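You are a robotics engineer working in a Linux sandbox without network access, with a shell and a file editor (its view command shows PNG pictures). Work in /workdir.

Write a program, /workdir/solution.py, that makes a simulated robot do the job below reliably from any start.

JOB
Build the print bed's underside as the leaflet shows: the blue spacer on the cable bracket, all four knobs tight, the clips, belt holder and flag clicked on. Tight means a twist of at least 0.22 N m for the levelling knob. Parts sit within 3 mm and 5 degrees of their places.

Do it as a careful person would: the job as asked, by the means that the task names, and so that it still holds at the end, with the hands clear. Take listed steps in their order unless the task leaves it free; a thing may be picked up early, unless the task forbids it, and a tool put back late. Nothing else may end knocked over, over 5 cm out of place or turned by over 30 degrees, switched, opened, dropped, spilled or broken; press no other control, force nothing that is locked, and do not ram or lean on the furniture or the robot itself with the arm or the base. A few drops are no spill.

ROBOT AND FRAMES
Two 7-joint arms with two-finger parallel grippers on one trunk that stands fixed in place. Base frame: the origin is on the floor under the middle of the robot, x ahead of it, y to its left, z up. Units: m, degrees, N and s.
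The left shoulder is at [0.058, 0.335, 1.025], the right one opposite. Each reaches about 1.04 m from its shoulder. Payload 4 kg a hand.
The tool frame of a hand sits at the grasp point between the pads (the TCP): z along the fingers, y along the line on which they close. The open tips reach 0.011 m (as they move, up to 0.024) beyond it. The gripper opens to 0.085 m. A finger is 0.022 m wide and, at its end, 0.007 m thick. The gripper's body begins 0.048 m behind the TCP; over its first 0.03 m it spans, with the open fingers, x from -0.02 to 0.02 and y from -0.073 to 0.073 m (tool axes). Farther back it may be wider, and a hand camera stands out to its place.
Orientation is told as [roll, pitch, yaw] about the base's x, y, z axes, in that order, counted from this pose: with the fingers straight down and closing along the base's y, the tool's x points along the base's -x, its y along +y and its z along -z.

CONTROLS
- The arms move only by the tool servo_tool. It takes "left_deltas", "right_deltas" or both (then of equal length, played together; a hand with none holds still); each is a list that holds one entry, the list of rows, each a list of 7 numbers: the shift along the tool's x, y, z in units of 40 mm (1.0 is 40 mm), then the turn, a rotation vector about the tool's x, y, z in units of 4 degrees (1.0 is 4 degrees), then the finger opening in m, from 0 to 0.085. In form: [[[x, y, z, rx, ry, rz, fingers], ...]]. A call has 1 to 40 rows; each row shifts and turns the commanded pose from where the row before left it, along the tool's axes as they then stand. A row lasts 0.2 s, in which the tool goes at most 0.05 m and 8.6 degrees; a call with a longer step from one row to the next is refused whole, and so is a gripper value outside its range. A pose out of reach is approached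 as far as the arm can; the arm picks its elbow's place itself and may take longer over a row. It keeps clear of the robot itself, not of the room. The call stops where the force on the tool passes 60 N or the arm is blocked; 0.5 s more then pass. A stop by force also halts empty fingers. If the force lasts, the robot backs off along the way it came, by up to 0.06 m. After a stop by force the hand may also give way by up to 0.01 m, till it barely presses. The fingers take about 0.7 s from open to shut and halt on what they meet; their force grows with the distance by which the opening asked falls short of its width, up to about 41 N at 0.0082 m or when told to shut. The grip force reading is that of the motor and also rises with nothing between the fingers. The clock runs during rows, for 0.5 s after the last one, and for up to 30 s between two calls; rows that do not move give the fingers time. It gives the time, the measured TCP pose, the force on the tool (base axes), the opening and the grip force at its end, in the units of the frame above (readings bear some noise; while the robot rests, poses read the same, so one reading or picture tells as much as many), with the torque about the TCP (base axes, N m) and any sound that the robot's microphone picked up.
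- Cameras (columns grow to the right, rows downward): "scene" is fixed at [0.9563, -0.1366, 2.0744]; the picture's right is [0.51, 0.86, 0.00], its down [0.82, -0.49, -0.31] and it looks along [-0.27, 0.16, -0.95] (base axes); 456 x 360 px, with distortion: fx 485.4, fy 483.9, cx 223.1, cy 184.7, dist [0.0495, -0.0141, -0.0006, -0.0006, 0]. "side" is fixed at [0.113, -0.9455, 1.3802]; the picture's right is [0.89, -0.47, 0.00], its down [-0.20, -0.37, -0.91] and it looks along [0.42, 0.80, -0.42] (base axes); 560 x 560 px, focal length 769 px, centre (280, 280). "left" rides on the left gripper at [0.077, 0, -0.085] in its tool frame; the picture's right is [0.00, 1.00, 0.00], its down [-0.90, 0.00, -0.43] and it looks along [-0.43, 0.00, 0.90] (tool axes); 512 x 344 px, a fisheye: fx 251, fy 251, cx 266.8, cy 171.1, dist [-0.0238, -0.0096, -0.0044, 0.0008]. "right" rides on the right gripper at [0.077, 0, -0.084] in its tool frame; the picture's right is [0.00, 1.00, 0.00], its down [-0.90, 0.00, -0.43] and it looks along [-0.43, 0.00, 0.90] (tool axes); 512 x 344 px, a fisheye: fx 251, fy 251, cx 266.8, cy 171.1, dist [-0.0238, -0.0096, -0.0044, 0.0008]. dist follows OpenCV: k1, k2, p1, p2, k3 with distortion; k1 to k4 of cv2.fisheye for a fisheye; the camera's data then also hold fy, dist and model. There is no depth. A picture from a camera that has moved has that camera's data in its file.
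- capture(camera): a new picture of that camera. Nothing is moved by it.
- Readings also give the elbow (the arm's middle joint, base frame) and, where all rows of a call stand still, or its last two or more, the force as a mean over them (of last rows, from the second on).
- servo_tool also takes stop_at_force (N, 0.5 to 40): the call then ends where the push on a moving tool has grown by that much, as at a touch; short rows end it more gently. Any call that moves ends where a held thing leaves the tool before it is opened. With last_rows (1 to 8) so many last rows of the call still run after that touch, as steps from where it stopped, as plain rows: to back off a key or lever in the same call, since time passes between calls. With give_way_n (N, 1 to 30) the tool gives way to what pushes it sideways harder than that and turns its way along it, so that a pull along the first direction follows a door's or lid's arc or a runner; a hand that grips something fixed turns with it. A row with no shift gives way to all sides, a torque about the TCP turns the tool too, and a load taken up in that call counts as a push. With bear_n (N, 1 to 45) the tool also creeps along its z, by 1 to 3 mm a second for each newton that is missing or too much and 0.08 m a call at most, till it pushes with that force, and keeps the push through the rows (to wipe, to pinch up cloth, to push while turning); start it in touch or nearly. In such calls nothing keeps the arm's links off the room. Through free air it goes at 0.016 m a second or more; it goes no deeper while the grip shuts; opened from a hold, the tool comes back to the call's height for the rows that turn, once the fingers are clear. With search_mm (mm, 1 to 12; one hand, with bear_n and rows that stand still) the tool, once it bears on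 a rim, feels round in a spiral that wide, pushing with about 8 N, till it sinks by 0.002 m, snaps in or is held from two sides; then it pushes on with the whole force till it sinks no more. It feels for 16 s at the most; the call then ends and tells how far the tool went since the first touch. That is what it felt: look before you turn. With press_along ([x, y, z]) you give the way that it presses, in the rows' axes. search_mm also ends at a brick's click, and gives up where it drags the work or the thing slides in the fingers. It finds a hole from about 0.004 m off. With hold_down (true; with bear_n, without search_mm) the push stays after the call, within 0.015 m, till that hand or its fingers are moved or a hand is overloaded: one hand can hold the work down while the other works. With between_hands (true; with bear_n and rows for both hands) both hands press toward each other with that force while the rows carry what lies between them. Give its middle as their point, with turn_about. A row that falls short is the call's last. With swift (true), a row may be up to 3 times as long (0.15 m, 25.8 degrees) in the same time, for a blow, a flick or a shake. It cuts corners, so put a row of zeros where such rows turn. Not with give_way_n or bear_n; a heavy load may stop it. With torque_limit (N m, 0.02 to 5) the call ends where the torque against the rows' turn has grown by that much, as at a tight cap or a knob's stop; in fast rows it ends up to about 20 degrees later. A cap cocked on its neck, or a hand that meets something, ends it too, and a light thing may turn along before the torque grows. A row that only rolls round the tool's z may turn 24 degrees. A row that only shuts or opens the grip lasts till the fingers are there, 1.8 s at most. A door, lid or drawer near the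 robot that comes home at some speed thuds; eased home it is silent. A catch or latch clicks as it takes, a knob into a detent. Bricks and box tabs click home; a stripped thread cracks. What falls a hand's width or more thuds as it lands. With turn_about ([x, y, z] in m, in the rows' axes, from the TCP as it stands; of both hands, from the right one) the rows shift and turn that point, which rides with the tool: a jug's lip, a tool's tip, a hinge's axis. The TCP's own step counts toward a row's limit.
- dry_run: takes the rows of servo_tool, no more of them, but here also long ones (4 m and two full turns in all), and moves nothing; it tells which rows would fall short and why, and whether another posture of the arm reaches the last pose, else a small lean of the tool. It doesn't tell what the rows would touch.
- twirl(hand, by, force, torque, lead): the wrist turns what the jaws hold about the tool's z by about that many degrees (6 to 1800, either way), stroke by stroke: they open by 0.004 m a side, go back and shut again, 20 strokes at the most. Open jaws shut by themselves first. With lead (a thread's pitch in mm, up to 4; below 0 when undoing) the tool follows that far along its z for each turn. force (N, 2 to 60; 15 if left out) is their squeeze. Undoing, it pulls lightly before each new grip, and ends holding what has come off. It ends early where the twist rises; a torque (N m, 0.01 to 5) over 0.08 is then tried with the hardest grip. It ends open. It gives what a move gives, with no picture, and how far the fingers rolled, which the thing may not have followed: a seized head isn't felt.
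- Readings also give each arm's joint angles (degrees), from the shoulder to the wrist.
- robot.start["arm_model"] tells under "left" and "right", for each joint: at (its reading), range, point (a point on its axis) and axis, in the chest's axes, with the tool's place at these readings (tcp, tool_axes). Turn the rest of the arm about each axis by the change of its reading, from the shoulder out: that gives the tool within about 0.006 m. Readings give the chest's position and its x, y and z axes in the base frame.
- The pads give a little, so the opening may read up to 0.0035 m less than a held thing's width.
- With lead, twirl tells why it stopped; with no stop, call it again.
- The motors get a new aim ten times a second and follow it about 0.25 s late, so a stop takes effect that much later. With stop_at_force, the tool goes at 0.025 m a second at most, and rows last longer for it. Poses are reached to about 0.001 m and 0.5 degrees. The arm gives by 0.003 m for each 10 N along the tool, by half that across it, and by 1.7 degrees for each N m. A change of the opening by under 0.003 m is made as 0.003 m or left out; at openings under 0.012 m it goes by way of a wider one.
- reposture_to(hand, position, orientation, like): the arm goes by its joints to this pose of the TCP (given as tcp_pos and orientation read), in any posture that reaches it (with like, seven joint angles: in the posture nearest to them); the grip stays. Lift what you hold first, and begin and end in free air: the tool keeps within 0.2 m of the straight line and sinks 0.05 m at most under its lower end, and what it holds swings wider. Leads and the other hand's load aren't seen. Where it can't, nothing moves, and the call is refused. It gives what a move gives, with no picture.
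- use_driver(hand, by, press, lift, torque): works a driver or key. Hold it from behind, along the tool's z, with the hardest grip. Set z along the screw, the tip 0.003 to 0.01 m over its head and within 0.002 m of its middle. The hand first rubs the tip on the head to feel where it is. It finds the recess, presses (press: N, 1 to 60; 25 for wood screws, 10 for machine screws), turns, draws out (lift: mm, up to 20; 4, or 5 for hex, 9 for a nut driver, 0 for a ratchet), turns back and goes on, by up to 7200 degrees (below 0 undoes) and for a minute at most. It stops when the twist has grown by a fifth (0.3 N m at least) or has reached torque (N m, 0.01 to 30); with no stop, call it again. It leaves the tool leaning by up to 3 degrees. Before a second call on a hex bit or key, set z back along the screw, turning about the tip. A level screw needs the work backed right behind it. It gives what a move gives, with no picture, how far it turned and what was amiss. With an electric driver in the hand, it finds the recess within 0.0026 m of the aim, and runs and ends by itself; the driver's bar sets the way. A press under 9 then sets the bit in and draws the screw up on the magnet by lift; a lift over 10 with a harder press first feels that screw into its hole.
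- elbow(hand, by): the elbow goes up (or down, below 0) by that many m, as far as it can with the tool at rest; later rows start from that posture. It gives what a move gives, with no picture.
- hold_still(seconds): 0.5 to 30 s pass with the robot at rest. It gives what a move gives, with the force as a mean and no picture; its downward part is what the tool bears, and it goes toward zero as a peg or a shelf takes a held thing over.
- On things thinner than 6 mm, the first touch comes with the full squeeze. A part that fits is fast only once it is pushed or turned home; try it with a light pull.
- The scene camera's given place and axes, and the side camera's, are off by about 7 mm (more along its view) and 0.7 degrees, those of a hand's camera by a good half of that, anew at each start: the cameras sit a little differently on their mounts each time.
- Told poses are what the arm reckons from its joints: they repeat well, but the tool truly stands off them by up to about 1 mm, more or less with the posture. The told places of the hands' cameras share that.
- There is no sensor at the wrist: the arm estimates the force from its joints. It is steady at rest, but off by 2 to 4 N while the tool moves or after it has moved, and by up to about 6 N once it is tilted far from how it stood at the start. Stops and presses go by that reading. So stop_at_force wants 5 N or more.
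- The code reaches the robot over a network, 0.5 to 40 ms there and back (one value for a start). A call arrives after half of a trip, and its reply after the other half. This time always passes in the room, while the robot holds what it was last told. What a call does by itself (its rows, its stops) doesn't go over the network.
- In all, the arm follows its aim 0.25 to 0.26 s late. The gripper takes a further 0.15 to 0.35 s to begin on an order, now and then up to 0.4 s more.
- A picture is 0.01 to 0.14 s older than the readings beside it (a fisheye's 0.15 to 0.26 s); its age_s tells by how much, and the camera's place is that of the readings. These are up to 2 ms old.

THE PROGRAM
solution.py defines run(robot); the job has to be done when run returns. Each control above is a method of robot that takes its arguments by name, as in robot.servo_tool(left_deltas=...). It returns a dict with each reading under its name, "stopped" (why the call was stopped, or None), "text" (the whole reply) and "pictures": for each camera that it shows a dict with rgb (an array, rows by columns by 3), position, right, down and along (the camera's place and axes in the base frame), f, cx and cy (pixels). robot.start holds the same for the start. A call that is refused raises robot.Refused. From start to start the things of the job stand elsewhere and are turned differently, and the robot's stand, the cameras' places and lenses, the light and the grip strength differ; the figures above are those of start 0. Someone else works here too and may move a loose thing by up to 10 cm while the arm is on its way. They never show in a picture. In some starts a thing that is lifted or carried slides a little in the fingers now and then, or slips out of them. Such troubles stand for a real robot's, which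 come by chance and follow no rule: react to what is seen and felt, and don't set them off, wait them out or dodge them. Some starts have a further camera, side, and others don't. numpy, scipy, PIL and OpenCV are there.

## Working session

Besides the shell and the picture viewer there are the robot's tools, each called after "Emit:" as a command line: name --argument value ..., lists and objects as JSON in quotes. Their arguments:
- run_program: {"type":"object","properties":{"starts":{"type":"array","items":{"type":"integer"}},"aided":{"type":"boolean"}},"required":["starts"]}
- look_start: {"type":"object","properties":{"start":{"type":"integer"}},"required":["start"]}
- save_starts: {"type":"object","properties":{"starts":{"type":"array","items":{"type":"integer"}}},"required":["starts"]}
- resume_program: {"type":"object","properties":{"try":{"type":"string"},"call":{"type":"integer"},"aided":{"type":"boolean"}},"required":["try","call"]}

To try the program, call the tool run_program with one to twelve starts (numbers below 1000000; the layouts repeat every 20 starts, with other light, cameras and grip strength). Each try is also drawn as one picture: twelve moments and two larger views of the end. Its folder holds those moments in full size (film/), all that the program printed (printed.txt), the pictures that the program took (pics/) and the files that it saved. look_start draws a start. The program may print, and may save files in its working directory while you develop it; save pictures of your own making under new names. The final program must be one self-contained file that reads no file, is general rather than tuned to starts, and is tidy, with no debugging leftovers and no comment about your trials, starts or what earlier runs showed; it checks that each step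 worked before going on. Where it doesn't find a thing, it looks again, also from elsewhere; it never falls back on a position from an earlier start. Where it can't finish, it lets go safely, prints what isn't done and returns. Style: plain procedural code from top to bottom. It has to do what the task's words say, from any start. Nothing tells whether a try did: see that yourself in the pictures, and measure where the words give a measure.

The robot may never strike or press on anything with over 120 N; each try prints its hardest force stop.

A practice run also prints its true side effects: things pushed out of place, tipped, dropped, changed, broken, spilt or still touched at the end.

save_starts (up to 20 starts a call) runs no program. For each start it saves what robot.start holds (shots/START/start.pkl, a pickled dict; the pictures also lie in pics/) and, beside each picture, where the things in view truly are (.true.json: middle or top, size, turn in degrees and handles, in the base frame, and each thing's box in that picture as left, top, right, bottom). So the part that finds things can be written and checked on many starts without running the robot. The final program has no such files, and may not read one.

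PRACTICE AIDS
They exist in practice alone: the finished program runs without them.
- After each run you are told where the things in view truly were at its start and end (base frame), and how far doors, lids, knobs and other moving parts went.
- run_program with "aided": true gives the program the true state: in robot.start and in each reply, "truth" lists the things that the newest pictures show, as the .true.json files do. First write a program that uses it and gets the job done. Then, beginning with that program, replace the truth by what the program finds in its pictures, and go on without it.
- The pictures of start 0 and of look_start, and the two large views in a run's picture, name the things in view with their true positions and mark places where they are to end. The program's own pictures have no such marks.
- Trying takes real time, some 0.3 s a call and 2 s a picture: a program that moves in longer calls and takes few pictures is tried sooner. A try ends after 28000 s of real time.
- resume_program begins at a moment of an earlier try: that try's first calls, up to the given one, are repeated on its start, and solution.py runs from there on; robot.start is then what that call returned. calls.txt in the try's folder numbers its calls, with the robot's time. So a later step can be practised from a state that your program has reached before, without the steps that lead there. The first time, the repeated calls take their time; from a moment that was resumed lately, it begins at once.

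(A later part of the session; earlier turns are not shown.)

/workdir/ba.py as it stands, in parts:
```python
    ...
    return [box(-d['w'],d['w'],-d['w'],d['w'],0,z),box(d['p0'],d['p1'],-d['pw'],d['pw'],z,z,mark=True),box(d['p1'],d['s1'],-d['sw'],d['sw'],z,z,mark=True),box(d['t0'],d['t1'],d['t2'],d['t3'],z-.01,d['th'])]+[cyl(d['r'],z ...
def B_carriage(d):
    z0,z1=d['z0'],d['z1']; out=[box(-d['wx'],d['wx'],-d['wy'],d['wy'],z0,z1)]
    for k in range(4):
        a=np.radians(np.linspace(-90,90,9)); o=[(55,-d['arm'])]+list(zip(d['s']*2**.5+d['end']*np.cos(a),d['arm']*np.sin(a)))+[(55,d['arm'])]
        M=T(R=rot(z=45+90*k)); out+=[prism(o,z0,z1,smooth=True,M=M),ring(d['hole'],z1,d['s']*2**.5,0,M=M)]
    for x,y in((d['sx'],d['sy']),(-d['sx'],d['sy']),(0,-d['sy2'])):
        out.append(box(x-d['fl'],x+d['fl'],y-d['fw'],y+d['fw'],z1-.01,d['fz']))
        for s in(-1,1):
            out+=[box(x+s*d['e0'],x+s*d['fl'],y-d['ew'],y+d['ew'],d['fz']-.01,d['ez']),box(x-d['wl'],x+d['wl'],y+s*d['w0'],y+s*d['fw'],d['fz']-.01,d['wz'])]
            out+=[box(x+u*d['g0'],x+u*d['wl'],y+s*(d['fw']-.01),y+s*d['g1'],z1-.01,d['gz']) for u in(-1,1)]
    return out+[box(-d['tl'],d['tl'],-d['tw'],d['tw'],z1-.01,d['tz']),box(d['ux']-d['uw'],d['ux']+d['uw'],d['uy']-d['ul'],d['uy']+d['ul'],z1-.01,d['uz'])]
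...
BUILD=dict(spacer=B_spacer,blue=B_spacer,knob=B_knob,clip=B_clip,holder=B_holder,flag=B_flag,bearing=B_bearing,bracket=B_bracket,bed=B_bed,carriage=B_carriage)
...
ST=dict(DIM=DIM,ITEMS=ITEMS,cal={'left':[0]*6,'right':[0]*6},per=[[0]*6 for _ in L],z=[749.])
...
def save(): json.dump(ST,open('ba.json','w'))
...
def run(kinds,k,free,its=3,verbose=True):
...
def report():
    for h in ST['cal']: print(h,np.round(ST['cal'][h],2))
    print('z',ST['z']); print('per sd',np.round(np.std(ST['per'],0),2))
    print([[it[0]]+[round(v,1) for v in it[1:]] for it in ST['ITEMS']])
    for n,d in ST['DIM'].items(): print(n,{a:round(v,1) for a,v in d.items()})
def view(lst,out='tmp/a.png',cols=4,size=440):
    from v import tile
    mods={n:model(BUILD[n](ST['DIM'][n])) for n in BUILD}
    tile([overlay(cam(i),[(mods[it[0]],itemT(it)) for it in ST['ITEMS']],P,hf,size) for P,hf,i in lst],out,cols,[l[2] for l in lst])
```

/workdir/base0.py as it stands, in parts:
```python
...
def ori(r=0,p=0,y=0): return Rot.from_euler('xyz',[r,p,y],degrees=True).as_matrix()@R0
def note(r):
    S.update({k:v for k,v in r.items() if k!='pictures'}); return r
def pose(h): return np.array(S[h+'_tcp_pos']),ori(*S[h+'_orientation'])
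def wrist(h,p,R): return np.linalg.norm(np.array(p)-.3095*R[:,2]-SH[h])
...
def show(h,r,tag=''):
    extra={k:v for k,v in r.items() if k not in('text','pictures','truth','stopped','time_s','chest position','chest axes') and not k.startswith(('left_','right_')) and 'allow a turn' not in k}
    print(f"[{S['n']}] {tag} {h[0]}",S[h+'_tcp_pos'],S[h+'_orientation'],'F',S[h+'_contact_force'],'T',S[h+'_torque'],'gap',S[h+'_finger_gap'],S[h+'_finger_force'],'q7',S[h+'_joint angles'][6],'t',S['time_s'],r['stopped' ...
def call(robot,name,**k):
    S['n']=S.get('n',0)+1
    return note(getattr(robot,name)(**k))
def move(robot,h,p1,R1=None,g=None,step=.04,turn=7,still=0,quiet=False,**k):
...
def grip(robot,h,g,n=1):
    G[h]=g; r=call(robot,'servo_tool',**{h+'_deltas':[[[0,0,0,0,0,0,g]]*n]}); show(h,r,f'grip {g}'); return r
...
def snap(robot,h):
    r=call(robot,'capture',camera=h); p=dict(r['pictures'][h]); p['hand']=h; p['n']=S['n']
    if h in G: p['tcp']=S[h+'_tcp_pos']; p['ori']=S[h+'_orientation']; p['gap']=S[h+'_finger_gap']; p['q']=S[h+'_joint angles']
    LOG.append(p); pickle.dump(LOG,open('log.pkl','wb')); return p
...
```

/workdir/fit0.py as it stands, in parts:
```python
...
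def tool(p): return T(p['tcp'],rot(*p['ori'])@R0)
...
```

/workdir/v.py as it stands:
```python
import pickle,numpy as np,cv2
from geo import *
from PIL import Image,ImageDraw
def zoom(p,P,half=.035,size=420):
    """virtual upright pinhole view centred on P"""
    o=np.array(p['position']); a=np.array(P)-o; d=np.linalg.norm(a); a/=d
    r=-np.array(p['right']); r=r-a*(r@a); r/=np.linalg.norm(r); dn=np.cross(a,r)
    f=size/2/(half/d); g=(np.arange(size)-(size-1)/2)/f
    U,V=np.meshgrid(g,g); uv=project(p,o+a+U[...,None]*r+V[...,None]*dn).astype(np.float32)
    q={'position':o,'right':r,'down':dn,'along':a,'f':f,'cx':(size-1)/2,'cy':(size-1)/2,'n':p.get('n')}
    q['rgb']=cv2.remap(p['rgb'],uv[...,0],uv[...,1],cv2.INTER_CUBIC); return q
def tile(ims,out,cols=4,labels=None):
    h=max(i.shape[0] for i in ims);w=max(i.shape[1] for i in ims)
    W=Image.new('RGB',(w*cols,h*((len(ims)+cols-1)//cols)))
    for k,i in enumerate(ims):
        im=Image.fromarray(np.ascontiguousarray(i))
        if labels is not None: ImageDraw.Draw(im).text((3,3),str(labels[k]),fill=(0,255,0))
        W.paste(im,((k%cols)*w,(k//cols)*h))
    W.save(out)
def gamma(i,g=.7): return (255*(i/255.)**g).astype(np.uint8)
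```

View /workdir/tmp/a.png

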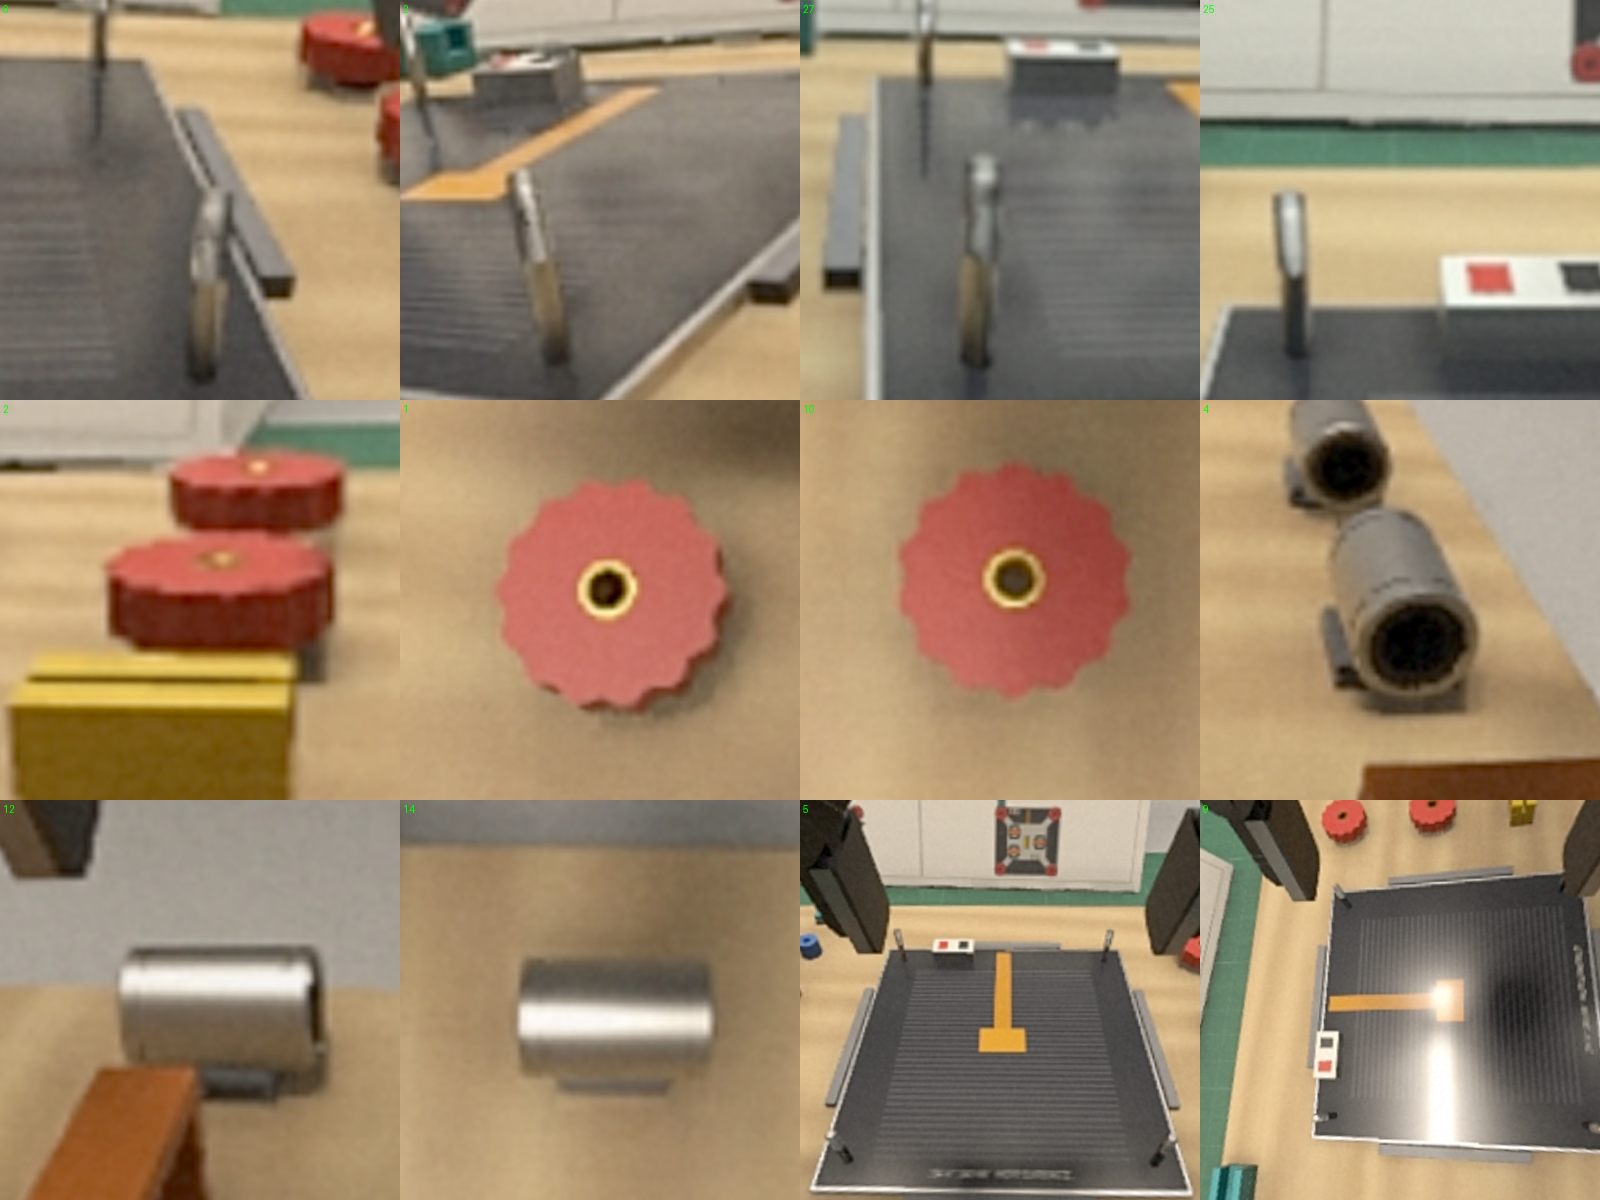

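```bash
cd /workdir; sed -i "/a=np.arange(28)\*np.pi\/14/d" ba.py; time python3 - <<'E'
from ba import *
K=['spacer','blue','knob','clip']
run(K,9,['cal'],4); run(K,4,['cal'],3); run(K,2,['cal','pose'],3); save()
for h in ST['cal']: print(h,np.round(ST['cal'][h],2))
view([((.637,-.1,.76),.06,2),((.637,-.1,.76),.06,18),((.827,.209,.758),.04,23),((.827,.209,.758),.04,32),((.715,.363,.767),.11,21),((.715,.363,.767),.07,36),((.715,.363,.767),.07,31),((.72,.075,.755),.12,5)])
E
```

```text
k 9 n 24614 med 2.802 -> 1.276
k 9 n 24615 med 1.017 -> 0.744
k 9 n 24691 med 0.718 -> 0.684
k 9 n 24654 med 0.679 -> 0.679
k 4 n 24647 med 0.554 -> 0.546
k 4 n 24651 med 0.542 -> 0.542
k 4 n 24651 med 0.541 -> 0.542
k 2 n 24652 med 0.485 -> 0.446
k 2 n 24693 med 0.448 -> 0.443
k 2 n 24706 med 0.443 -> 0.442
left [-6.21  0.01 -2.48  0.2  -0.16  0.23]
right [ 2.3   0.44 -8.74 -0.18 -0.07 -0.46]
real	0m7.916s
user	0m7.792s
sys	0m0.319s
```

View /workdir/tmp/a.png

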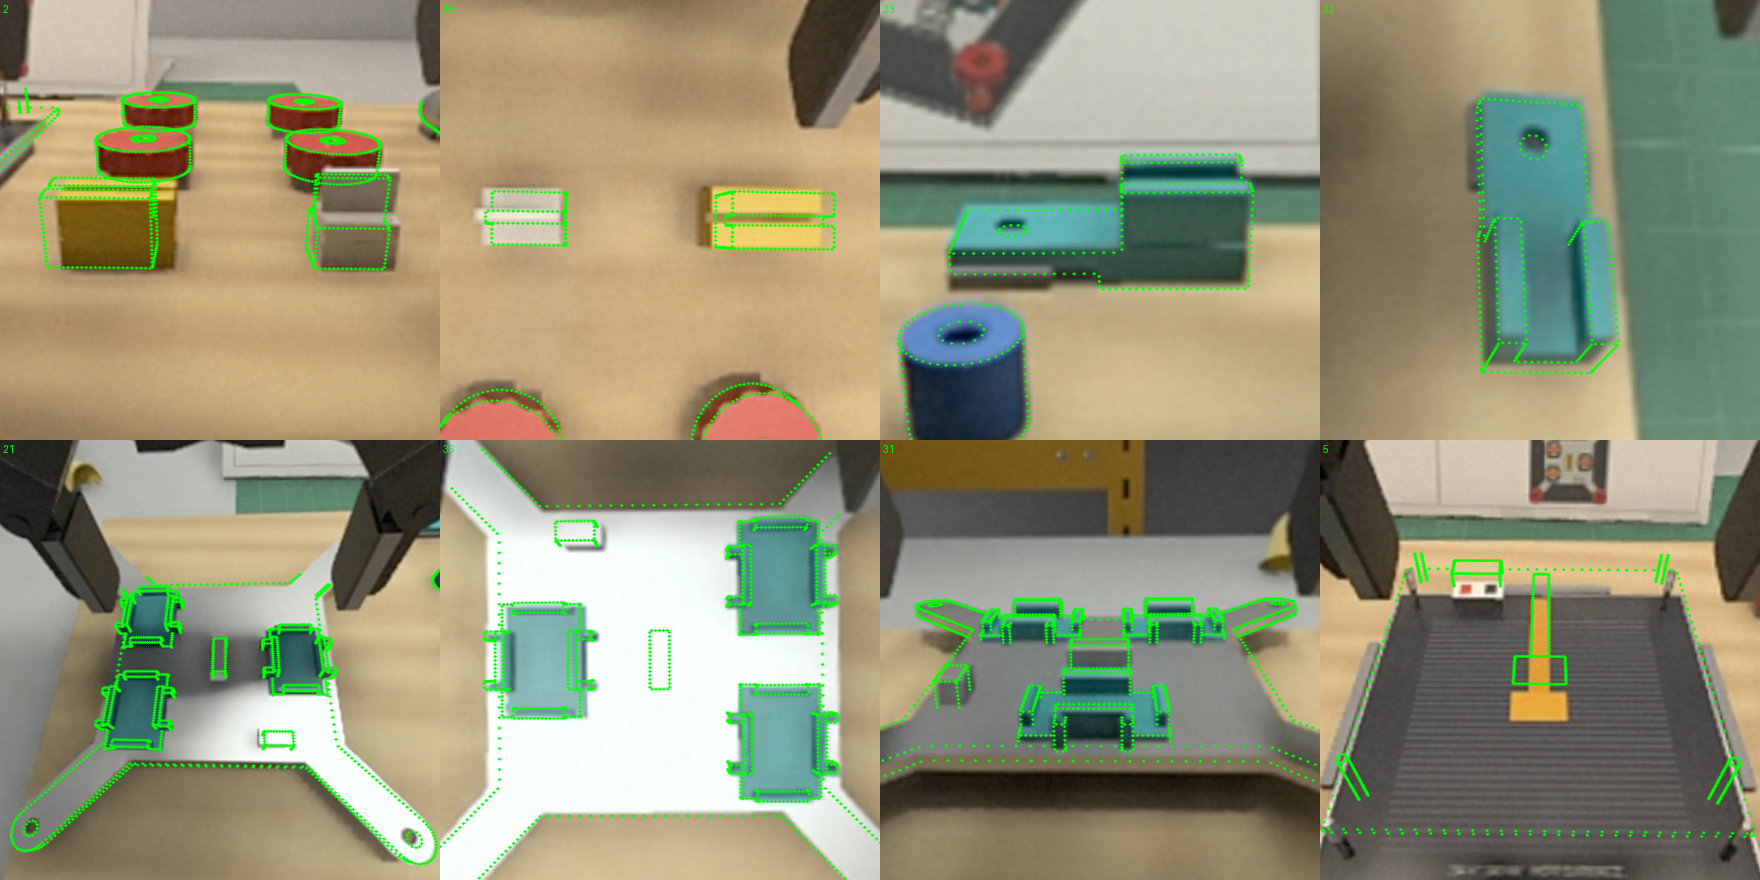

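```bash
cd /workdir; time python3 - <<'E'
from ba import *
I=ST['ITEMS']; I[11][2]=-73; I[12][2]=-137; I[17][1]=692; ST['DIM']['carriage'].update(wy=57,wx=50,ux=-39,uy=-25)
K=list(BUILD)
run(K,6,['pose'],2); run(K,3,['pose','dim_bed'],3); run(K,2,['pose','dim','cal','z'],4); run(K,1.5,['pose','dim','cal','per','z'],5); report(); save()
view([((.637,-.1,.76),.06,2),((.637,-.1,.76),.06,18),((.827,.209,.758),.04,23),((.62,.15,.765),.04,27),((.715,.363,.767),.07,29),((.715,.363,.767),.07,36),((.715,.363,.767),.07,31),((.70,.075,.755),.12,5)])
E
```

```text
k 6 n 58788 med 0.76 -> 0.718
k 6 n 58720 med 0.715 -> 0.717
k 3 n 58711 med 0.584 -> 0.563
k 3 n 58557 med 0.566 -> 0.557
k 3 n 58392 med 0.558 -> 0.555
k 2 n 58236 med 0.512 -> 0.452
k 2 n 58334 med 0.455 -> 0.436
k 2 n 57740 med 0.436 -> 0.427
k 2 n 57896 med 0.427 -> 0.422
k 1.5 n 58363 med 0.404 -> 0.27
k 1.5 n 58003 med 0.271 -> 0.257
k 1.5 n 58176 med 0.256 -> 0.252
k 1.5 n 58225 med 0.253 -> 0.251
k 1.5 n 58235 med 0.251 -> 0.251
left [-6.05 -0.47 -2.56  0.14 -0.19  0.22]
right [ 2.54  0.11 -8.38 -0.2  -0.15 -0.27]
z [748.6791849250251]
per sd [0.41 0.34 0.33 0.04 0.03 0.05]
[['spacer', 635.7, 225.6, 0], ['spacer', 682.8, 225.5, 0], ['spacer', 729.9, 225.5, 0], ['blue', 777.0, 225.5, 0], ['knob', 700.7, -72.6, 0], ['knob', 700.7, -142.6, 0], ['knob', 770.7, -72.7, 0], ['knob', 770.6, -142.7, 0], ['clip', 636.7, -201.7, 0.0], ['clip', 636.6, -271.8, -0.2], ['clip', 700.7, -211.8, 0.2], ['holder', 636.7, -72.6, 90.1], ['flag', 636.7, -136.6, 89.8], ['bearing', 700.7, -272.5, 0.2], ['bearing', 768.8, -272.5, 0.1], ['bearing', 768.8, -212.4, 0.1], ['bracket', 827.1, 225.6, -89.9], ['bed', 689.8, 75.4, -0.0], ['carriage', 714.9, 363.8, -0.0]]
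spacer {'r': 7.8, 'h': 18, 'hole': 2.7}
blue {'r': 7.9, 'h': 13.5, 'hole': 2.6}
knob {'r': 17.5, 'z0': 6.3, 'h': 16, 'hole': 3.0, 'brass': 3.0}
clip {'w': 5.9, 'l': 16.5, 'h': 25.3, 'top': 3.4, 't': 3.0}
holder {'l': 14.8, 'w': 7.9, 'z': 12.4, 's': 1.3, 'h': 20.1}
flag {'l': 9.9, 'w': 7.4, 'z': 13.9, 's': 1.4, 'h': 26.0}
bearing {'r': 9.4, 'l': 14.3, 'z': 11.3, 'hole': 7.5}
bracket {'a': 9.9, 'b': 41.9, 'w': 9.9, 'z0': 4.0, 'z1': 7.6, 'c': 16.2, 'e': 20.4, 's': 5.0, 'h': 17.5, 'hole': 2.6}
bed {'w': 87.6, 'z': 4.2, 'p0': -8.8, 'p1': 9.0, 'pw': 14.3, 's1': 84.8, 'sw': 5.5, 't0': 72.0, 't1': 87.1, 't2': 26.1, 't3': 51.9, 'th': 14.9, 'r': 2.2, 'h': 31.8, 's': 75.1}
carriage {'z0': 12.0, 'z1': 16.0, 'wx': 48.3, 'wy': 56.3, 'arm': 9.0, 'end': 8.9, 's': 75.2, 'hole': 2.8, 'sx': 26.0, 'sy': 37.2, 'sy2': 37.1, 'fl': 18.0, 'fw': 13.0, 'fz': 17.5, 'e0': 14.6, 'ew': 8.8, 'ez': 21.5, 'wl': 9.5, 'w0': 9.7, 'wz': 23.6, 'g0': 6.5, 'g1': 16.3, 'gz': 23.4, 'tl': 10.0, 'tw': 3.3, 'tz': 24.3, 'ux': -39.1, 'uy': -24.2, 'uw': 3.4, 'ul': 5.8, 'uz': 24.0}
real	0m26.712s
user	0m26.433s
sys	0m0.430s
```

View /workdir/tmp/a.png

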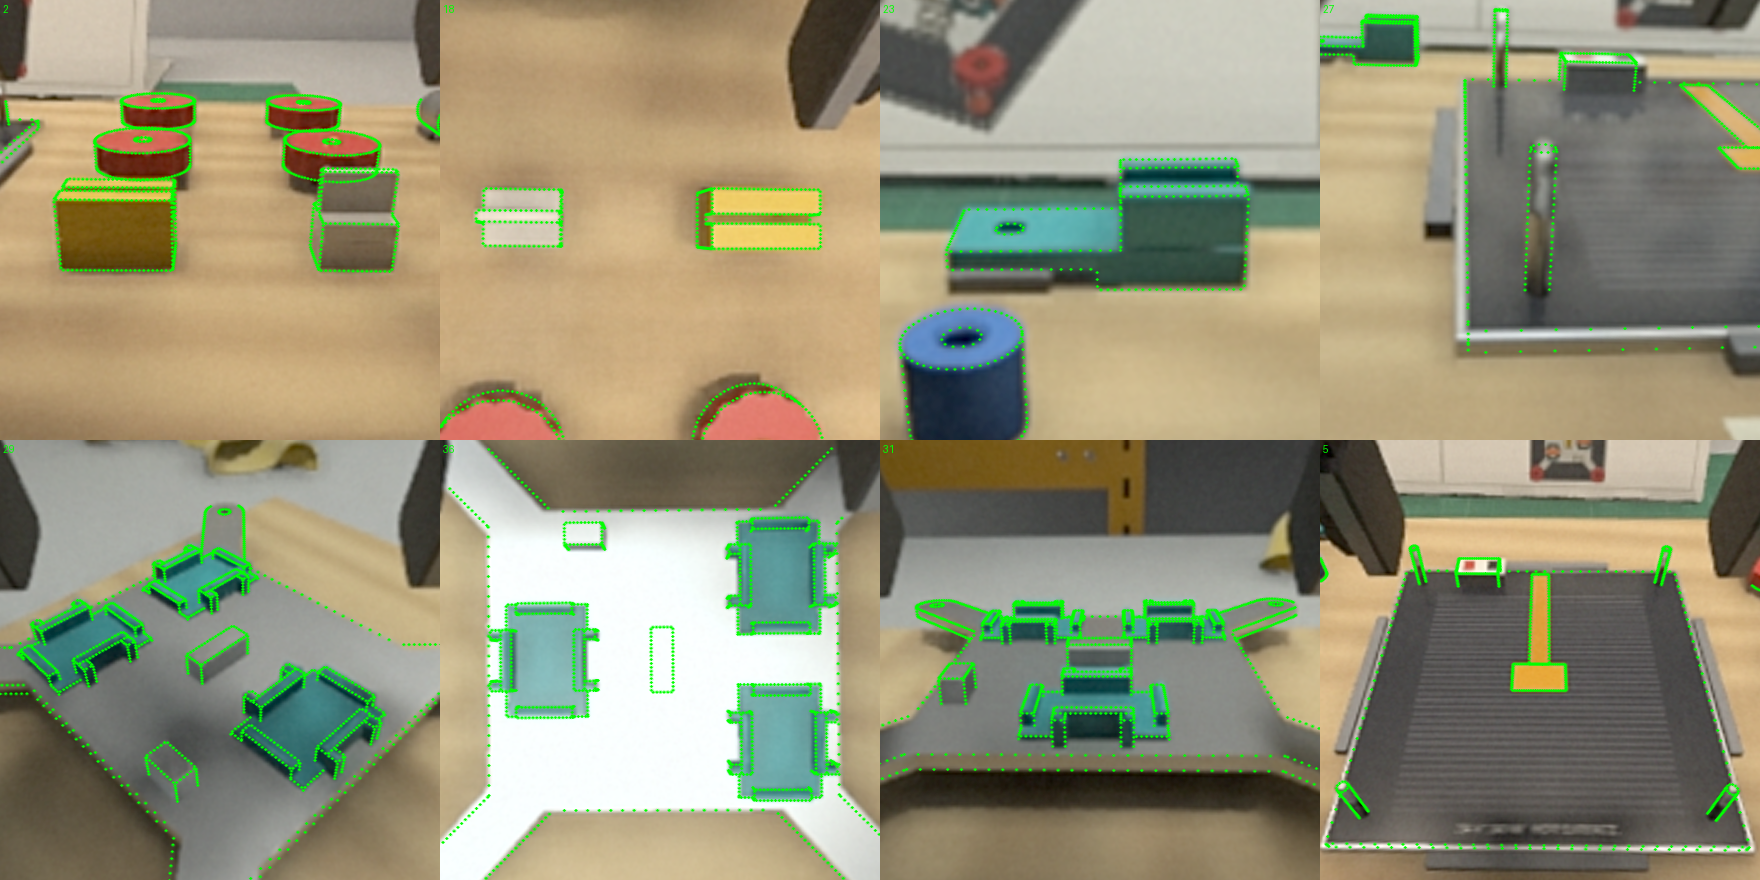

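```bash
cd /workdir; python3 - <<'E'
from ba import *
for i,p in enumerate(L):
    d=tool(p)[:3,:3]@np.array(ST['per'][i][:3]); r=tool(p)[:3,:3]@np.array(ST['per'][i][3:])
    print(i,p['hand'][0],np.round(p['tcp'],2),np.round(p['ori']),'base',np.round(d,1),np.round(r,2))
E
```

```text
0 r [ 0.66 -0.16  0.91] [ 0. -0. -0.] base [ 0.  -0.1  0. ] [0.   0.01 0.  ]
1 r [ 0.74 -0.11  0.82] [ 0. -1. -0.] base [ 1.  -0.8  1.4] [-0.   -0.02 -0.01]
2 r [ 0.61 -0.1   0.81] [ -0. -45.   0.] base [-0.2  0.4  0.2] [-0.09 -0.02  0.02]
3 r [ 0.61 -0.24  0.81] [ -0. -45.   0.] base [-0.2  0.2  0.1] [-0.02 -0.04  0.06]
4 r [ 0.69 -0.24  0.82] [ -0. -40.   0.] base [-0.1  0.1 -0.5] [-0.05 -0.05  0.05]
5 r [0.64 0.07 0.88] [ -0. -15.  -0.] base [0.2 0.1 0. ] [-0.02 -0.01  0.04]
6 r [0.6  0.03 0.82] [  0. -40.   0.] base [ 0.7 -1.2 -0.1] [-0.06 -0.04 -0.17]
7 r [0.66 0.1  0.88] [  6. -11. -46.] base [-0.3  0.6  0.4] [0.04 0.01 0.  ]
8 r [ 0.66 -0.14  0.85] [  0. -10. -45.] base [-0.2  0.6 -0.3] [ 0.08 -0.    0.06]
9 r [0.69 0.06 0.88] [  7.   4. -90.] base [ 0.5 -0.2 -0.1] [-0.02 -0.04 -0.05]
10 r [ 0.7  -0.13  0.83] [  0.  -0. -90.] base [0.  0.5 0.1] [ 0.05 -0.01  0.02]
11 r [ 0.64 -0.09  0.81] [  0. -35. -90.] base [ 0.2 -0.8  0.2] [-0.02 -0.03 -0.05]
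12 r [ 0.66 -0.22  0.81] [  0. -35. -90.] base [-0.3 -0.1 -0. ] [0.04 0.03 0.03]
13 r [ 0.64 -0.14  0.82] [  0.  25. -90.] base [0.2 0.8 0.1] [ 0.02 -0.01  0.08]
14 r [ 0.7  -0.27  0.82] [  0.  25. -90.] base [-0.1 -0.2 -0.3] [-0.02  0.01 -0.  ]
15 r [ 0.67 -0.14  0.86] [   0.   -0. -135.] base [ 0.1 -0.1  0.1] [-0.03 -0.05 -0.11]
16 r [ 0.67 -0.15  0.86] [  0.   0. 180.] base [ 0.2  0.2 -0.3] [ 0.03 -0.03 -0.09]
17 r [ 0.67 -0.03  0.88] [   0.   10. -180.] base [ 0.4  0.  -0.2] [ 0.03 -0.03 -0.03]
18 r [ 0.61 -0.12  0.81] [  -0.   25. -180.] base [-0.1  0.1 -0.1] [-0.04 -0.   -0.06]
19 r [ 0.66 -0.12  0.89] [  0.   0. -90.] base [ 0.3 -0.3  0.1] [-0.04 -0.03  0.05]
20 l [0.66 0.25 0.92] [0. 0. 0.] base [ 0.1 -0.1  0. ] [-0.01 -0.   -0.  ]
21 l [0.72 0.36 0.82] [0. 0. 0.] base [0.  0.2 0.3] [-0.03 -0.    0.02]
22 l [0.64 0.36 0.81] [  0. -45.  -0.] base [-0.2 -0.1  0.1] [-0.06 -0.03  0.01]
23 l [0.79 0.21 0.81] [  0. -45.  -0.] base [ 0.  -0.  -0.3] [0.02 0.02 0.01]
24 l [0.82 0.21 0.81] [ -0. -15.  -0.] base [-0.5 -0.7 -0.4] [-0.02  0.02 -0.04]
25 l [0.76 0.14 0.81] [  0. -35.   0.] base [0.3 0.6 0. ] [-0.03 -0.   -0.  ]
26 l [0.66 0.08 0.88] [  0. -10.  -0.] base [-0.3 -0.3  0.1] [-0.02  0.01 -0.04]
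27 l [0.61 0.17 0.81] [ -0. -45.   0.] base [-0.4 -0.1 -0.1] [-0.03  0.    0.01]
28 l [0.67 0.07 0.88] [  0. -10.  45.] base [-0.4 -0.1 -0.2] [-0.04  0.05 -0.05]
29 l [0.7  0.35 0.83] [  0. -20.  45.] base [ 0.1  0.1 -0.6] [-0.    0.01  0.03]
30 l [0.72 0.36 0.83] [-0.  0. 90.] base [ 0.1 -0.3  0.2] [-0.01 -0.01  0.02]
31 l [0.72 0.31 0.81] [ -0. -40.  90.] base [0.3 0.4 0.4] [ 0.   -0.04  0.1 ]
32 l [0.79 0.21 0.83] [-6.  1. 90.] base [ 0.1 -0.6  0.2] [-0.04  0.02 -0.02]
33 l [0.7  0.14 0.87] [ 0. 20. 90.] base [-0.1  0.5  0. ] [0.04 0.01 0.02]
34 l [0.71 0.39 0.83] [-0. 25. 90.] base [-0.1  0.3 -0.5] [ 0.06  0.02 -0.05]
35 l [0.71 0.29 0.87] [ -0.   0. 135.] base [-0.   0.6  0.2] [ 0.04 -0.    0.06]
36 l [0.67 0.36 0.83] [  0.  20. 180.] base [-0.7  0.2 -0.4] [ 0.03  0.04 -0.1 ]
37 l [0.67 0.15 0.89] [  0.  15. 180.] base [-0.1 -0.5  0.1] [-0.06  0.   -0.03]
38 l [0.68 0.22 0.91] [ 0.  0. 90.] base [-0.3 -0.2  0.2] [-0.03  0.03 -0.05]
39 l [0.62 0.26 0.84] [ 0. -0. -0.] base [-0.   0.2 -0.1] [-0.01  0.01  0.01]
```

```bash
cd /workdir
cat > base1.py <<'E'
LF=open('log.txt','w')
def print(*a):
    LF.write(' '.join(str(x) for x in a)+'\n'); LF.flush()
def T(p=(0,0,0),R=None):
    M=np.eye(4); M[:3,3]=p
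    if R is not None: M[:3,:3]=R
    return M
def rz(a): return Rot.from_euler('z',a,degrees=True).as_matrix()
def tip(g): return (24.2-57.15+np.sqrt(57.15**2-(g*500-5.5)**2))/1000
Z=.749
UP=np.array([0,0,1.])
def settle(robot,h,p,R=None,tol=.0004,n=4):
    R=CMD[h][1] if R is None else R
    move(robot,h,p,R,still=3)
    for i in range(n):
        e=np.array(p)-pose(h)[0]
        if np.hypot(e[0],e[1])<tol: break
        move(robot,h,CMD[h][0]+e*.8,R,still=3)
def pick(robot,h,P,R,w,extra=.012,sq=0.,up=.05):
    p=np.array(P)-R[:,2]*tip(w)
    move(robot,h,[p[0],p[1],max(CMD[h][0][2],p[2]+.05)],R,w+extra,quiet=True)
    settle(robot,h,p+[0,0,.02],R)
    move(robot,h,CMD[h][0]-[0,0,.02],R,step=.01,stop_at_force=8,still=2)
    grip(robot,h,sq,2)
    got=pose(h)
    move(robot,h,CMD[h][0]+[0,0,up],R,step=.015)
    return T(*got)
def truth(robot,names):
    r=call(robot,'capture',camera='scene')
    for t in r.get('truth',[]):
        if any(n in t['name'] for n in names): print('   ',t['name'],t['centre'],t['yaw'],t['tilt'],t['foot_top_z'],{k:v for k,v in t.items() if k not in('name','centre','yaw','tilt','foot_top_z','size')})
E
cat base0.py base1.py > solution.py; cat >> solution.py <<'E'
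def run(robot):
    note(robot.start)
    h='left'
    move(robot,'right',[.45,-.35,1.0],ori())
    move(robot,h,[.68,.25,.88],ori(0,0,90))
    R=ori(-8.5,-10,90)
    Tp=pick(robot,h,[.827,.2255-.031,Z+.007],R,.02,.016)
    snap(robot,h); truth(robot,['bracket'])
    R=ori(0,-10,180)
    R=ori(0,10,180)
    print('wrist',wrist(h,[.796,.15,.8],R))
E
python3 - <<'E'
exec(open('/workdir/base0.py').read())
for o in [(-8.5,-10,90),(-8.5,10,90),(8.5,10,90)]:
    R=ori(*o); print(o,np.round(R[:,2],2),wrist('left',np.array([.827,.1945,.756])-.024*R[:,2],R))
R=ori(0,10,180); print(R[:,2],wrist('left',np.array([.796,.15,.79])-.024*R[:,2],R))
E
```

```text
(-8.5, -10, 90) [ 0.15  0.17 -0.97] 0.7465473643029437
(-8.5, 10, 90) [ 0.15 -0.17 -0.97] 0.7246682715452663
(8.5, 10, 90) [-0.15 -0.17 -0.97] 0.8224229091198617
[ 1.73648178e-01 -2.12657685e-17 -9.84807753e-01] 0.7090547119646503
```

```bash
cd /workdir; cat >> base1.py <<'E'
def down(robot,h,d,f=6,step=.004):
    r=move(robot,h,CMD[h][0]-[0,0,d],None,step=step,stop_at_force=f,still=2); return r
def bear(robot,h,n,rows=3,**k):
    R=CMD[h][1]
    r=call(robot,'servo_tool',**{h+'_deltas':[[[0,0,0,0,0,0,G[h]]]*rows]},bear_n=n,press_along=[float(v) for v in R.T@[0,0,-1]],**k); show(h,r,f'bear {n} {k}'); CMD[h]=(pose(h)[0],R); return r
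def up(robot,h,d,g=None,**k): return move(robot,h,CMD[h][0]+[0,0,d],None,g,step=.015,**k)
SCREW={'FL':np.array([.765,.1504,0]),'FR':np.array([.765,.0004,0]),'NL':np.array([.615,.1504,0]),'NR':np.array([.615,.0004,0])}
def put(robot,h,H,target,yaw,hover,depth,off=(0,0),f=6):
    M=T(target,rz(yaw))@np.linalg.inv(H); p=M[:3,3]+[*off,0]; R=M[:3,:3]
    print('wrist',wrist(h,p+[0,0,hover],R),'final z',p[2])
    move(robot,h,[p[0],p[1],max(CMD[h][0][2],p[2]+hover+.01)],R)
    settle(robot,h,p+[0,0,hover],R)
    r=down(robot,h,hover+depth,f)
    print('   short by',round((pose(h)[0][2]-p[2])*1000,1))
    return p
E
cat base0.py base1.py > solution.py; cat >> solution.py <<'E'
def run(robot):
    note(robot.start)
    h='left'
    move(robot,'right',[.45,-.35,1.0],ori())
    move(robot,h,[.68,.25,.86],ori(0,0,90))
    R=ori(-9,12,90)
    Tp=pick(robot,h,[.827,.2255-.031,Z+.007],R,.02,.016,up=.03)
    snap(robot,h); truth(robot,['bracket'])
    H=np.linalg.inv(T(np.array([.827,.2255-.031,Z+.007])-ori(0,12,90)[:,2]*tip(.02),ori(0,12,90)))@T([.827,.2255,Z],rz(-90))
    move(robot,h,[.76,.17,.84],ori(0,12,135))
    p=put(robot,h,H,SCREW['FL']+[0,0,Z],0,.032,.002)
    snap(robot,h); truth(robot,['bracket'])
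    if pose(h)[0][2]-p[2]>.01:
        bear(robot,h,8,search_mm=4); down(robot,h,pose(h)[0][2]-p[2]+.002)
    grip(robot,h,.032); up(robot,h,.04); snap(robot,h); truth(robot,['bracket'])
    for x,s,hh,pit,yaw,off in [(.777,'FL',14,8,160,(0,0)),(.7299,'FR',18,14,155,(.001,0)),(.6828,'NL',18,0,150,(.0015,0)),(.6357,'NR',18,0,150,(0,.0022))]:
        P=np.array([x,.2255,Z])
        Tp=pick(robot,h,P+[0,0,.006],ori(0,pit,170),.016,.014,up=.045)
        H=np.linalg.inv(Tp)@T(P,rz(170))
        z0=.0076 if s=='FL' else .004
        p=put(robot,h,H,SCREW[s]+[0,0,Z+z0],yaw,.035-z0,.002,off)
        snap(robot,h)
        if pose(h)[0][2]-p[2]>.01:
            bear(robot,h,8,search_mm=4); down(robot,h,pose(h)[0][2]-p[2]+.002)
        grip(robot,h,.028); up(robot,h,.045); truth(robot,['spacer'])
    snap(robot,h)
E
```

```text
(no output)
```

Emit:
run_program --starts '[1]' --aided true

```text
start 1: the program ran to its end; ended at 124 s after 92 calls; force stops 0; side effects: none; picture: runs/005_start1/film.png
truly, at the start (base frame, m): cable bracket middle [0.827, 0.209, 0.758], turned -180.0 degrees; short bed spacer middle [0.777, 0.225, 0.756], turned -90.0 degrees; long bed spacer middle [0.73, 0.225, 0.758], turned -90.0 degrees; long bed spacer middle [0.683, 0.225, 0.758], turned -90.0 degrees; long bed spacer middle [0.636, 0.225, 0.758], turned -90.0 degrees; bed carriage middle [0.715, 0.363, 0.767], turned -90.0 degrees; linear bearing middle [0.769, -0.213, 0.76], turned -90.0 degrees; linear bearing middle [0.769, -0.273, 0.76], turned -90.0 degrees; linear bearing middle [0.701, -0.273, 0.76], turned -90.0 degrees; levelling knob middle [0.771, -0.073, 0.757], turned -90.0 degrees; levelling knob middle [0.771, -0.143, 0.757], turned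 -90.0 degrees; levelling knob middle [0.701, -0.073, 0.757], turned -90.0 degrees; levelling knob middle [0.701, -0.143, 0.757], turned -90.0 degrees; bearing clip middle [0.637, -0.202, 0.762], turned -90.0 degrees; bearing clip middle [0.637, -0.272, 0.762], turned -90.0 degrees; bearing clip middle [0.701, -0.212, 0.762], turned -90.0 degrees
truly, at the end (base frame, m): cable bracket middle [0.792, 0.172, 0.758], turned -91.0 degrees; short bed spacer middle [0.777, 0.172, 0.764], turned -101.0 degrees; long bed spacer middle [0.743, 0.241, 0.758], turned -90.0 degrees; long bed spacer middle [0.694, 0.246, 0.758], turned -90.0 degrees; long bed spacer middle [0.647, 0.248, 0.758], turned -90.0 degrees; bed carriage middle [0.727, 0.386, 0.767], turned -90.0 degrees; linear bearing middle [0.779, -0.189, 0.76], turned -90.0 degrees; linear bearing middle [0.779, -0.249, 0.76], turned -90.0 degrees; linear bearing middle [0.711, -0.249, 0.76], turned -90.0 degrees; levelling knob middle [0.781, -0.05, 0.757], turned -90.0 degrees; levelling knob middle [0.781, -0.12, 0.757], turned -90.0 degrees; levelling knob middle [0.711, -0.05, 0.757], turned -90.0 degrees; levelling knob middle [0.711, -0.12, 0.757], turned -90.0 degrees; bearing clip middle [0.647, -0.179, 0.762], turned -90.0 degrees; bearing clip middle [0.646, -0.249, 0.762], turned -90.0 degrees; bearing clip middle [0.711, -0.189, 0.762], turned -90.0 degrees
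```

```bash
cd /workdir; cut -c1-215 runs/005_start1/log.txt | head -48
```

```text
[1] to [ 0.45 -0.35  1.  ] r [0.4494, -0.3497, 0.9997] [0.2, -0.1, -0.1] F [1.3, 1.8, 0.1] T [-0.26, 0.06, 0.05] gap 0.0853 0.1 q7 155.4 t 1.3  
[2] to [0.68 0.25 0.86] l [0.6802, 0.2501, 0.8591] [0.2, -0.2, 90.1] F [0.0, 0.5, -0.5] T [-0.25, -0.01, 0.2] gap 0.0853 0.1 q7 70.9 t 4.6  
[4] to [0.8232 0.1994 0.7992] l [0.8229, 0.1988, 0.7991] [-8.9, 12.0, 90.1] F [2.1, -0.1, -0.4] T [-0.01, 0.37, -0.13] gap 0.036 0.1 q7 80.2 t 7.6  
[5] to [0.8235 0.1999 0.7993] l [0.8231, 0.2001, 0.799] [-8.9, 12.0, 90.1] F [1.9, 0.2, -0.2] T [-0.08, 0.27, -0.15] gap 0.036 0.0 q7 80.3 t 8.9  
[6] to [0.8236 0.1994 0.7995] l [0.8237, 0.1988, 0.7988] [-8.9, 12.0, 90.1] F [1.9, 0.4, -0.1] T [-0.11, 0.23, -0.07] gap 0.036 0.0 q7 80.3 t 10.2  
[7] to [0.8233 0.1999 0.7998] l [0.8229, 0.2001, 0.7989] [-8.9, 12.0, 90.1] F [2.5, -0.4, 0.2] T [0.05, 0.29, -0.08] gap 0.036 0.0 q7 80.3 t 11.6  
[8] to [0.8235 0.1994 0.8   ] l [0.8232, 0.1989, 0.7996] [-8.9, 12.0, 90.1] F [1.4, 0.2, 0.2] T [0.08, 0.25, 0.11] gap 0.036 0.1 q7 80.2 t 12.9  
[9] to [0.8235 0.1994 0.78  ] l [0.8236, 0.1993, 0.7796] [-8.9, 12.0, 90.1] F [1.1, -0.7, 1.2] T [0.1, 0.13, 0.18] gap 0.036 0.1 q7 80.4 t 14.6  
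[10] grip 0.0 l [0.8237, 0.1994, 0.7799] [-8.9, 12.0, 90.1] F [1.2, -0.7, 1.4] T [0.08, 0.11, 0.14] gap 0.02 46.3 q7 80.4 t 16.1  
[11] to [0.8235 0.1994 0.81  ] l [0.8228, 0.1987, 0.8092] [-8.8, 12.0, 90.1] F [1.0, -0.2, -0.8] T [-0.03, 0.14, 0.02] gap 0.02 46.8 q7 80.3 t 17.2  
    cable bracket [0.826, 0.209, 0.788] -179.0 8 [0.778, 0.799] {}
[14] to [0.76 0.17 0.84] l [0.7599, 0.1698, 0.8402] [0.1, 11.9, 135.1] F [1.5, 0.8, -0.3] T [-0.22, 0.26, -0.2] gap 0.02 46.9 q7 29.1 t 19.2  
wrist 0.697474842136202 final z 0.7794976086295353
[15] to [0.791  0.1504 0.84  ] l [0.7912, 0.1503, 0.8401] [0.0, 12.0, 179.8] F [-1.0, -2.3, -0.5] T [0.23, -0.21, 0.07] gap 0.02 47.0 q7 -17.5 t 21.1  
[16] to [0.791  0.1504 0.8115] l [0.7906, 0.15, 0.8111] [0.1, 12.0, -179.7] F [1.2, -1.0, 0.3] T [0.09, 0.04, -0.07] gap 0.02 46.8 q7 -18.4 t 22.4  
[17] to [0.7913 0.1507 0.8118] l [0.7915, 0.1508, 0.8116] [0.1, 12.0, -179.8] F [1.1, -1.8, 0.6] T [0.18, -0.06, -0.06] gap 0.02 46.8 q7 -18.2 t 23.7  
[18] to [0.7909 0.1504 0.8117] l [0.7912, 0.1498, 0.8116] [0.1, 12.0, -179.8] F [1.5, -1.3, 0.7] T [0.13, 0.03, -0.06] gap 0.02 46.5 q7 -18.3 t 25.1  
[19] to [0.7908 0.1509 0.8117] l [0.7905, 0.151, 0.8116] [0.1, 12.0, -179.8] F [1.5, -1.7, 0.6] T [0.16, 0.03, -0.1] gap 0.02 45.8 q7 -18.3 t 26.4  
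[20] to [0.7912 0.1504 0.8116] l [0.7912, 0.1496, 0.8114] [0.1, 12.0, -179.8] F [1.7, -1.3, 0.2] T [0.1, 0.11, -0.07] gap 0.02 46.9 q7 -18.3 t 27.7  
[21] to [0.7912 0.1504 0.7776] l [0.7907, 0.1498, 0.7791] [0.0, 12.2, -179.8] F [1.0, 0.6, 5.4] T [-0.04, 0.16, 0.19] gap 0.02 46.9 q7 -18.7 t 30.4  
   short by -0.4
    cable bracket [0.78, 0.15, 0.758] -90.0 1 [0.749, 0.767] {}
[24] grip 0.032 l [0.7909, 0.1499, 0.7769] [0.0, 12.2, -179.8] F [1.3, 1.0, 2.4] T [-0.16, 0.15, 0.04] gap 0.032 0.0 q7 -18.7 t 31.6  
[25] to [0.7912 0.1504 0.8176] l [0.7909, 0.15, 0.8164] [0.0, 12.1, -179.8] F [2.1, 0.0, -0.5] T [-0.01, 0.15, 0.14] gap 0.032 0.0 q7 -18.2 t 32.7  
    cable bracket [0.78, 0.15, 0.758] -90.0 0 [0.749, 0.767] {}
[29] to [0.7737 0.2261 0.7989] l [0.7735, 0.2255, 0.798] [0.2, 8.1, 170.0] F [0.7, -0.4, 0.5] T [0.0, 0.14, 0.09] gap 0.0288 0.1 q7 -1.5 t 35.2  
[30] to [0.7738 0.2266 0.7996] l [0.7737, 0.2264, 0.7992] [0.2, 8.1, 170.0] F [0.5, -0.5, -0.3] T [0.01, 0.04, 0.02] gap 0.0291 0.2 q7 -1.4 t 36.5  
[31] to [0.7738 0.2266 0.7796] l [0.7737, 0.2263, 0.779] [0.2, 8.1, 170.0] F [0.9, -0.9, 1.2] T [0.07, 0.23, 0.29] gap 0.0288 0.0 q7 -1.5 t 38.2  
[32] grip 0.0 l [0.7737, 0.2263, 0.7792] [0.2, 8.1, 170.0] F [0.9, -0.8, 1.4] T [0.08, 0.23, 0.29] gap 0.0128 47.0 q7 -1.5 t 39.6  
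[33] to [0.7738 0.2266 0.8246] l [0.7743, 0.2263, 0.8245] [0.2, 8.1, 170.0] F [1.5, -0.4, -1.0] T [0.02, 0.34, 0.04] gap 0.014 0.6 q7 -1.2 t 40.9  
wrist 0.6887848802653966 final z 0.7868
[34] to [0.7619 0.1518 0.8246] l [0.7616, 0.1509, 0.8248] [0.0, 8.1, 159.9] F [-0.1, 0.5, 0.4] T [-0.07, 0.16, 0.01] gap 0.0128 46.6 q7 2.5 t 41.8  
[35] to [0.7619 0.1518 0.8142] l [0.7617, 0.1508, 0.8137] [0.1, 8.1, 160.0] F [0.4, -0.5, 0.5] T [0.05, -0.03, 0.08] gap 0.0128 46.4 q7 2.4 t 43.1  
[36] to [0.762  0.1525 0.8146] l [0.762, 0.1516, 0.8137] [0.1, 8.1, 160.0] F [0.4, -0.8, 0.5] T [0.1, -0.07, 0.08] gap 0.0128 46.9 q7 2.5 t 44.4  
[37] to [0.762  0.1525 0.7852] l [0.7618, 0.1515, 0.8097] [0.1, 8.1, 160.0] F [0.2, -0.4, 0.7] T [0.06, -0.1, 0.22] gap 0.0128 46.8 q7 2.5 t 45.5 stopped in row 3 (left hand): the force on the tool changed by as muc
   short by 22.9
[39] bear 8 {'search_mm': 4} l [0.7632, 0.1625, 0.7867] [0.4, 8.6, 159.4] F [-2.3, -3.2, 9.3] T [-0.01, -0.21, -0.09] gap 0.0156 46.8 q7 4.3 t 57.7  {'the left tool went since the first touch': [0.0008, 0.0109, -0.0
[40] to [0.7632 0.1625 0.7848] l [0.7633, 0.1624, 0.7867] [0.4, 8.5, 159.4] F [-4.1, -2.4, 12.0] T [0.01, -0.19, -0.09] gap 0.0156 46.5 q7 4.3 t 58.8  
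[41] grip 0.028 l [0.763, 0.1624, 0.7867] [0.4, 8.5, 159.3] F [-1.3, -0.5, 0.8] T [0.03, -0.22, -0.07] gap 0.0284 0.0 q7 4.3 t 60.5  
[42] to [0.7632 0.1625 0.8298] l [0.7621, 0.1665, 0.822] [0.4, 8.1, 159.3] F [1.6, -0.9, -0.2] T [0.1, 0.01, -0.1] gap 0.0284 0.0 q7 4.8 t 61.8  
    short bed spacer [0.766, 0.161, 0.764] -100.0 0 [0.757, 0.771] {}
    long bed spacer [0.732, 0.234, 0.758] -90.0 0 [0.749, 0.767] {}
    long bed spacer [0.685, 0.233, 0.758] -90.0 0 [0.749, 0.767] {}
    long bed spacer [0.638, 0.233, 0.758] -90.0 0 [0.749, 0.767] {}
[45] to [0.7241 0.2265 0.7984] l [0.7243, 0.2268, 0.7981] [-0.2, 14.1, 169.9] F [-0.5, -0.6, 1.2] T [0.04, -0.11, 0.15] gap 0.0284 0.1 q7 -4.1 t 65.7  
[46] to [0.7241 0.2265 0.7784] l [0.7247, 0.2271, 0.7899] [-0.3, 14.1, 169.9] F [-0.9, 0.1, 2.5] T [0.12, -0.12, 0.11] gap 0.0284 0.4 q7 -4.1 t 67.1 stopped in row 4 (left hand): the force on the tool changed by as 
[47] grip 0.0 l [0.7253, 0.2273, 0.791] [-0.3, 14.2, 170.0] F [0.0, 0.7, 3.9] T [0.11, -0.01, 0.13] gap 0.0 37.0 q7 -4.1 t 68.6  
[48] to [0.7247 0.2271 0.8349] l [0.7244, 0.2263, 0.8143] [-0.2, 14.1, 170.0] F [1.3, 0.5, -0.6] T [0.0, 0.19, -0.14] gap 0.0 37.5 q7 -3.9 t 69.5 stopped in row 3 (left hand): the held thing left the tool; the comma
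```

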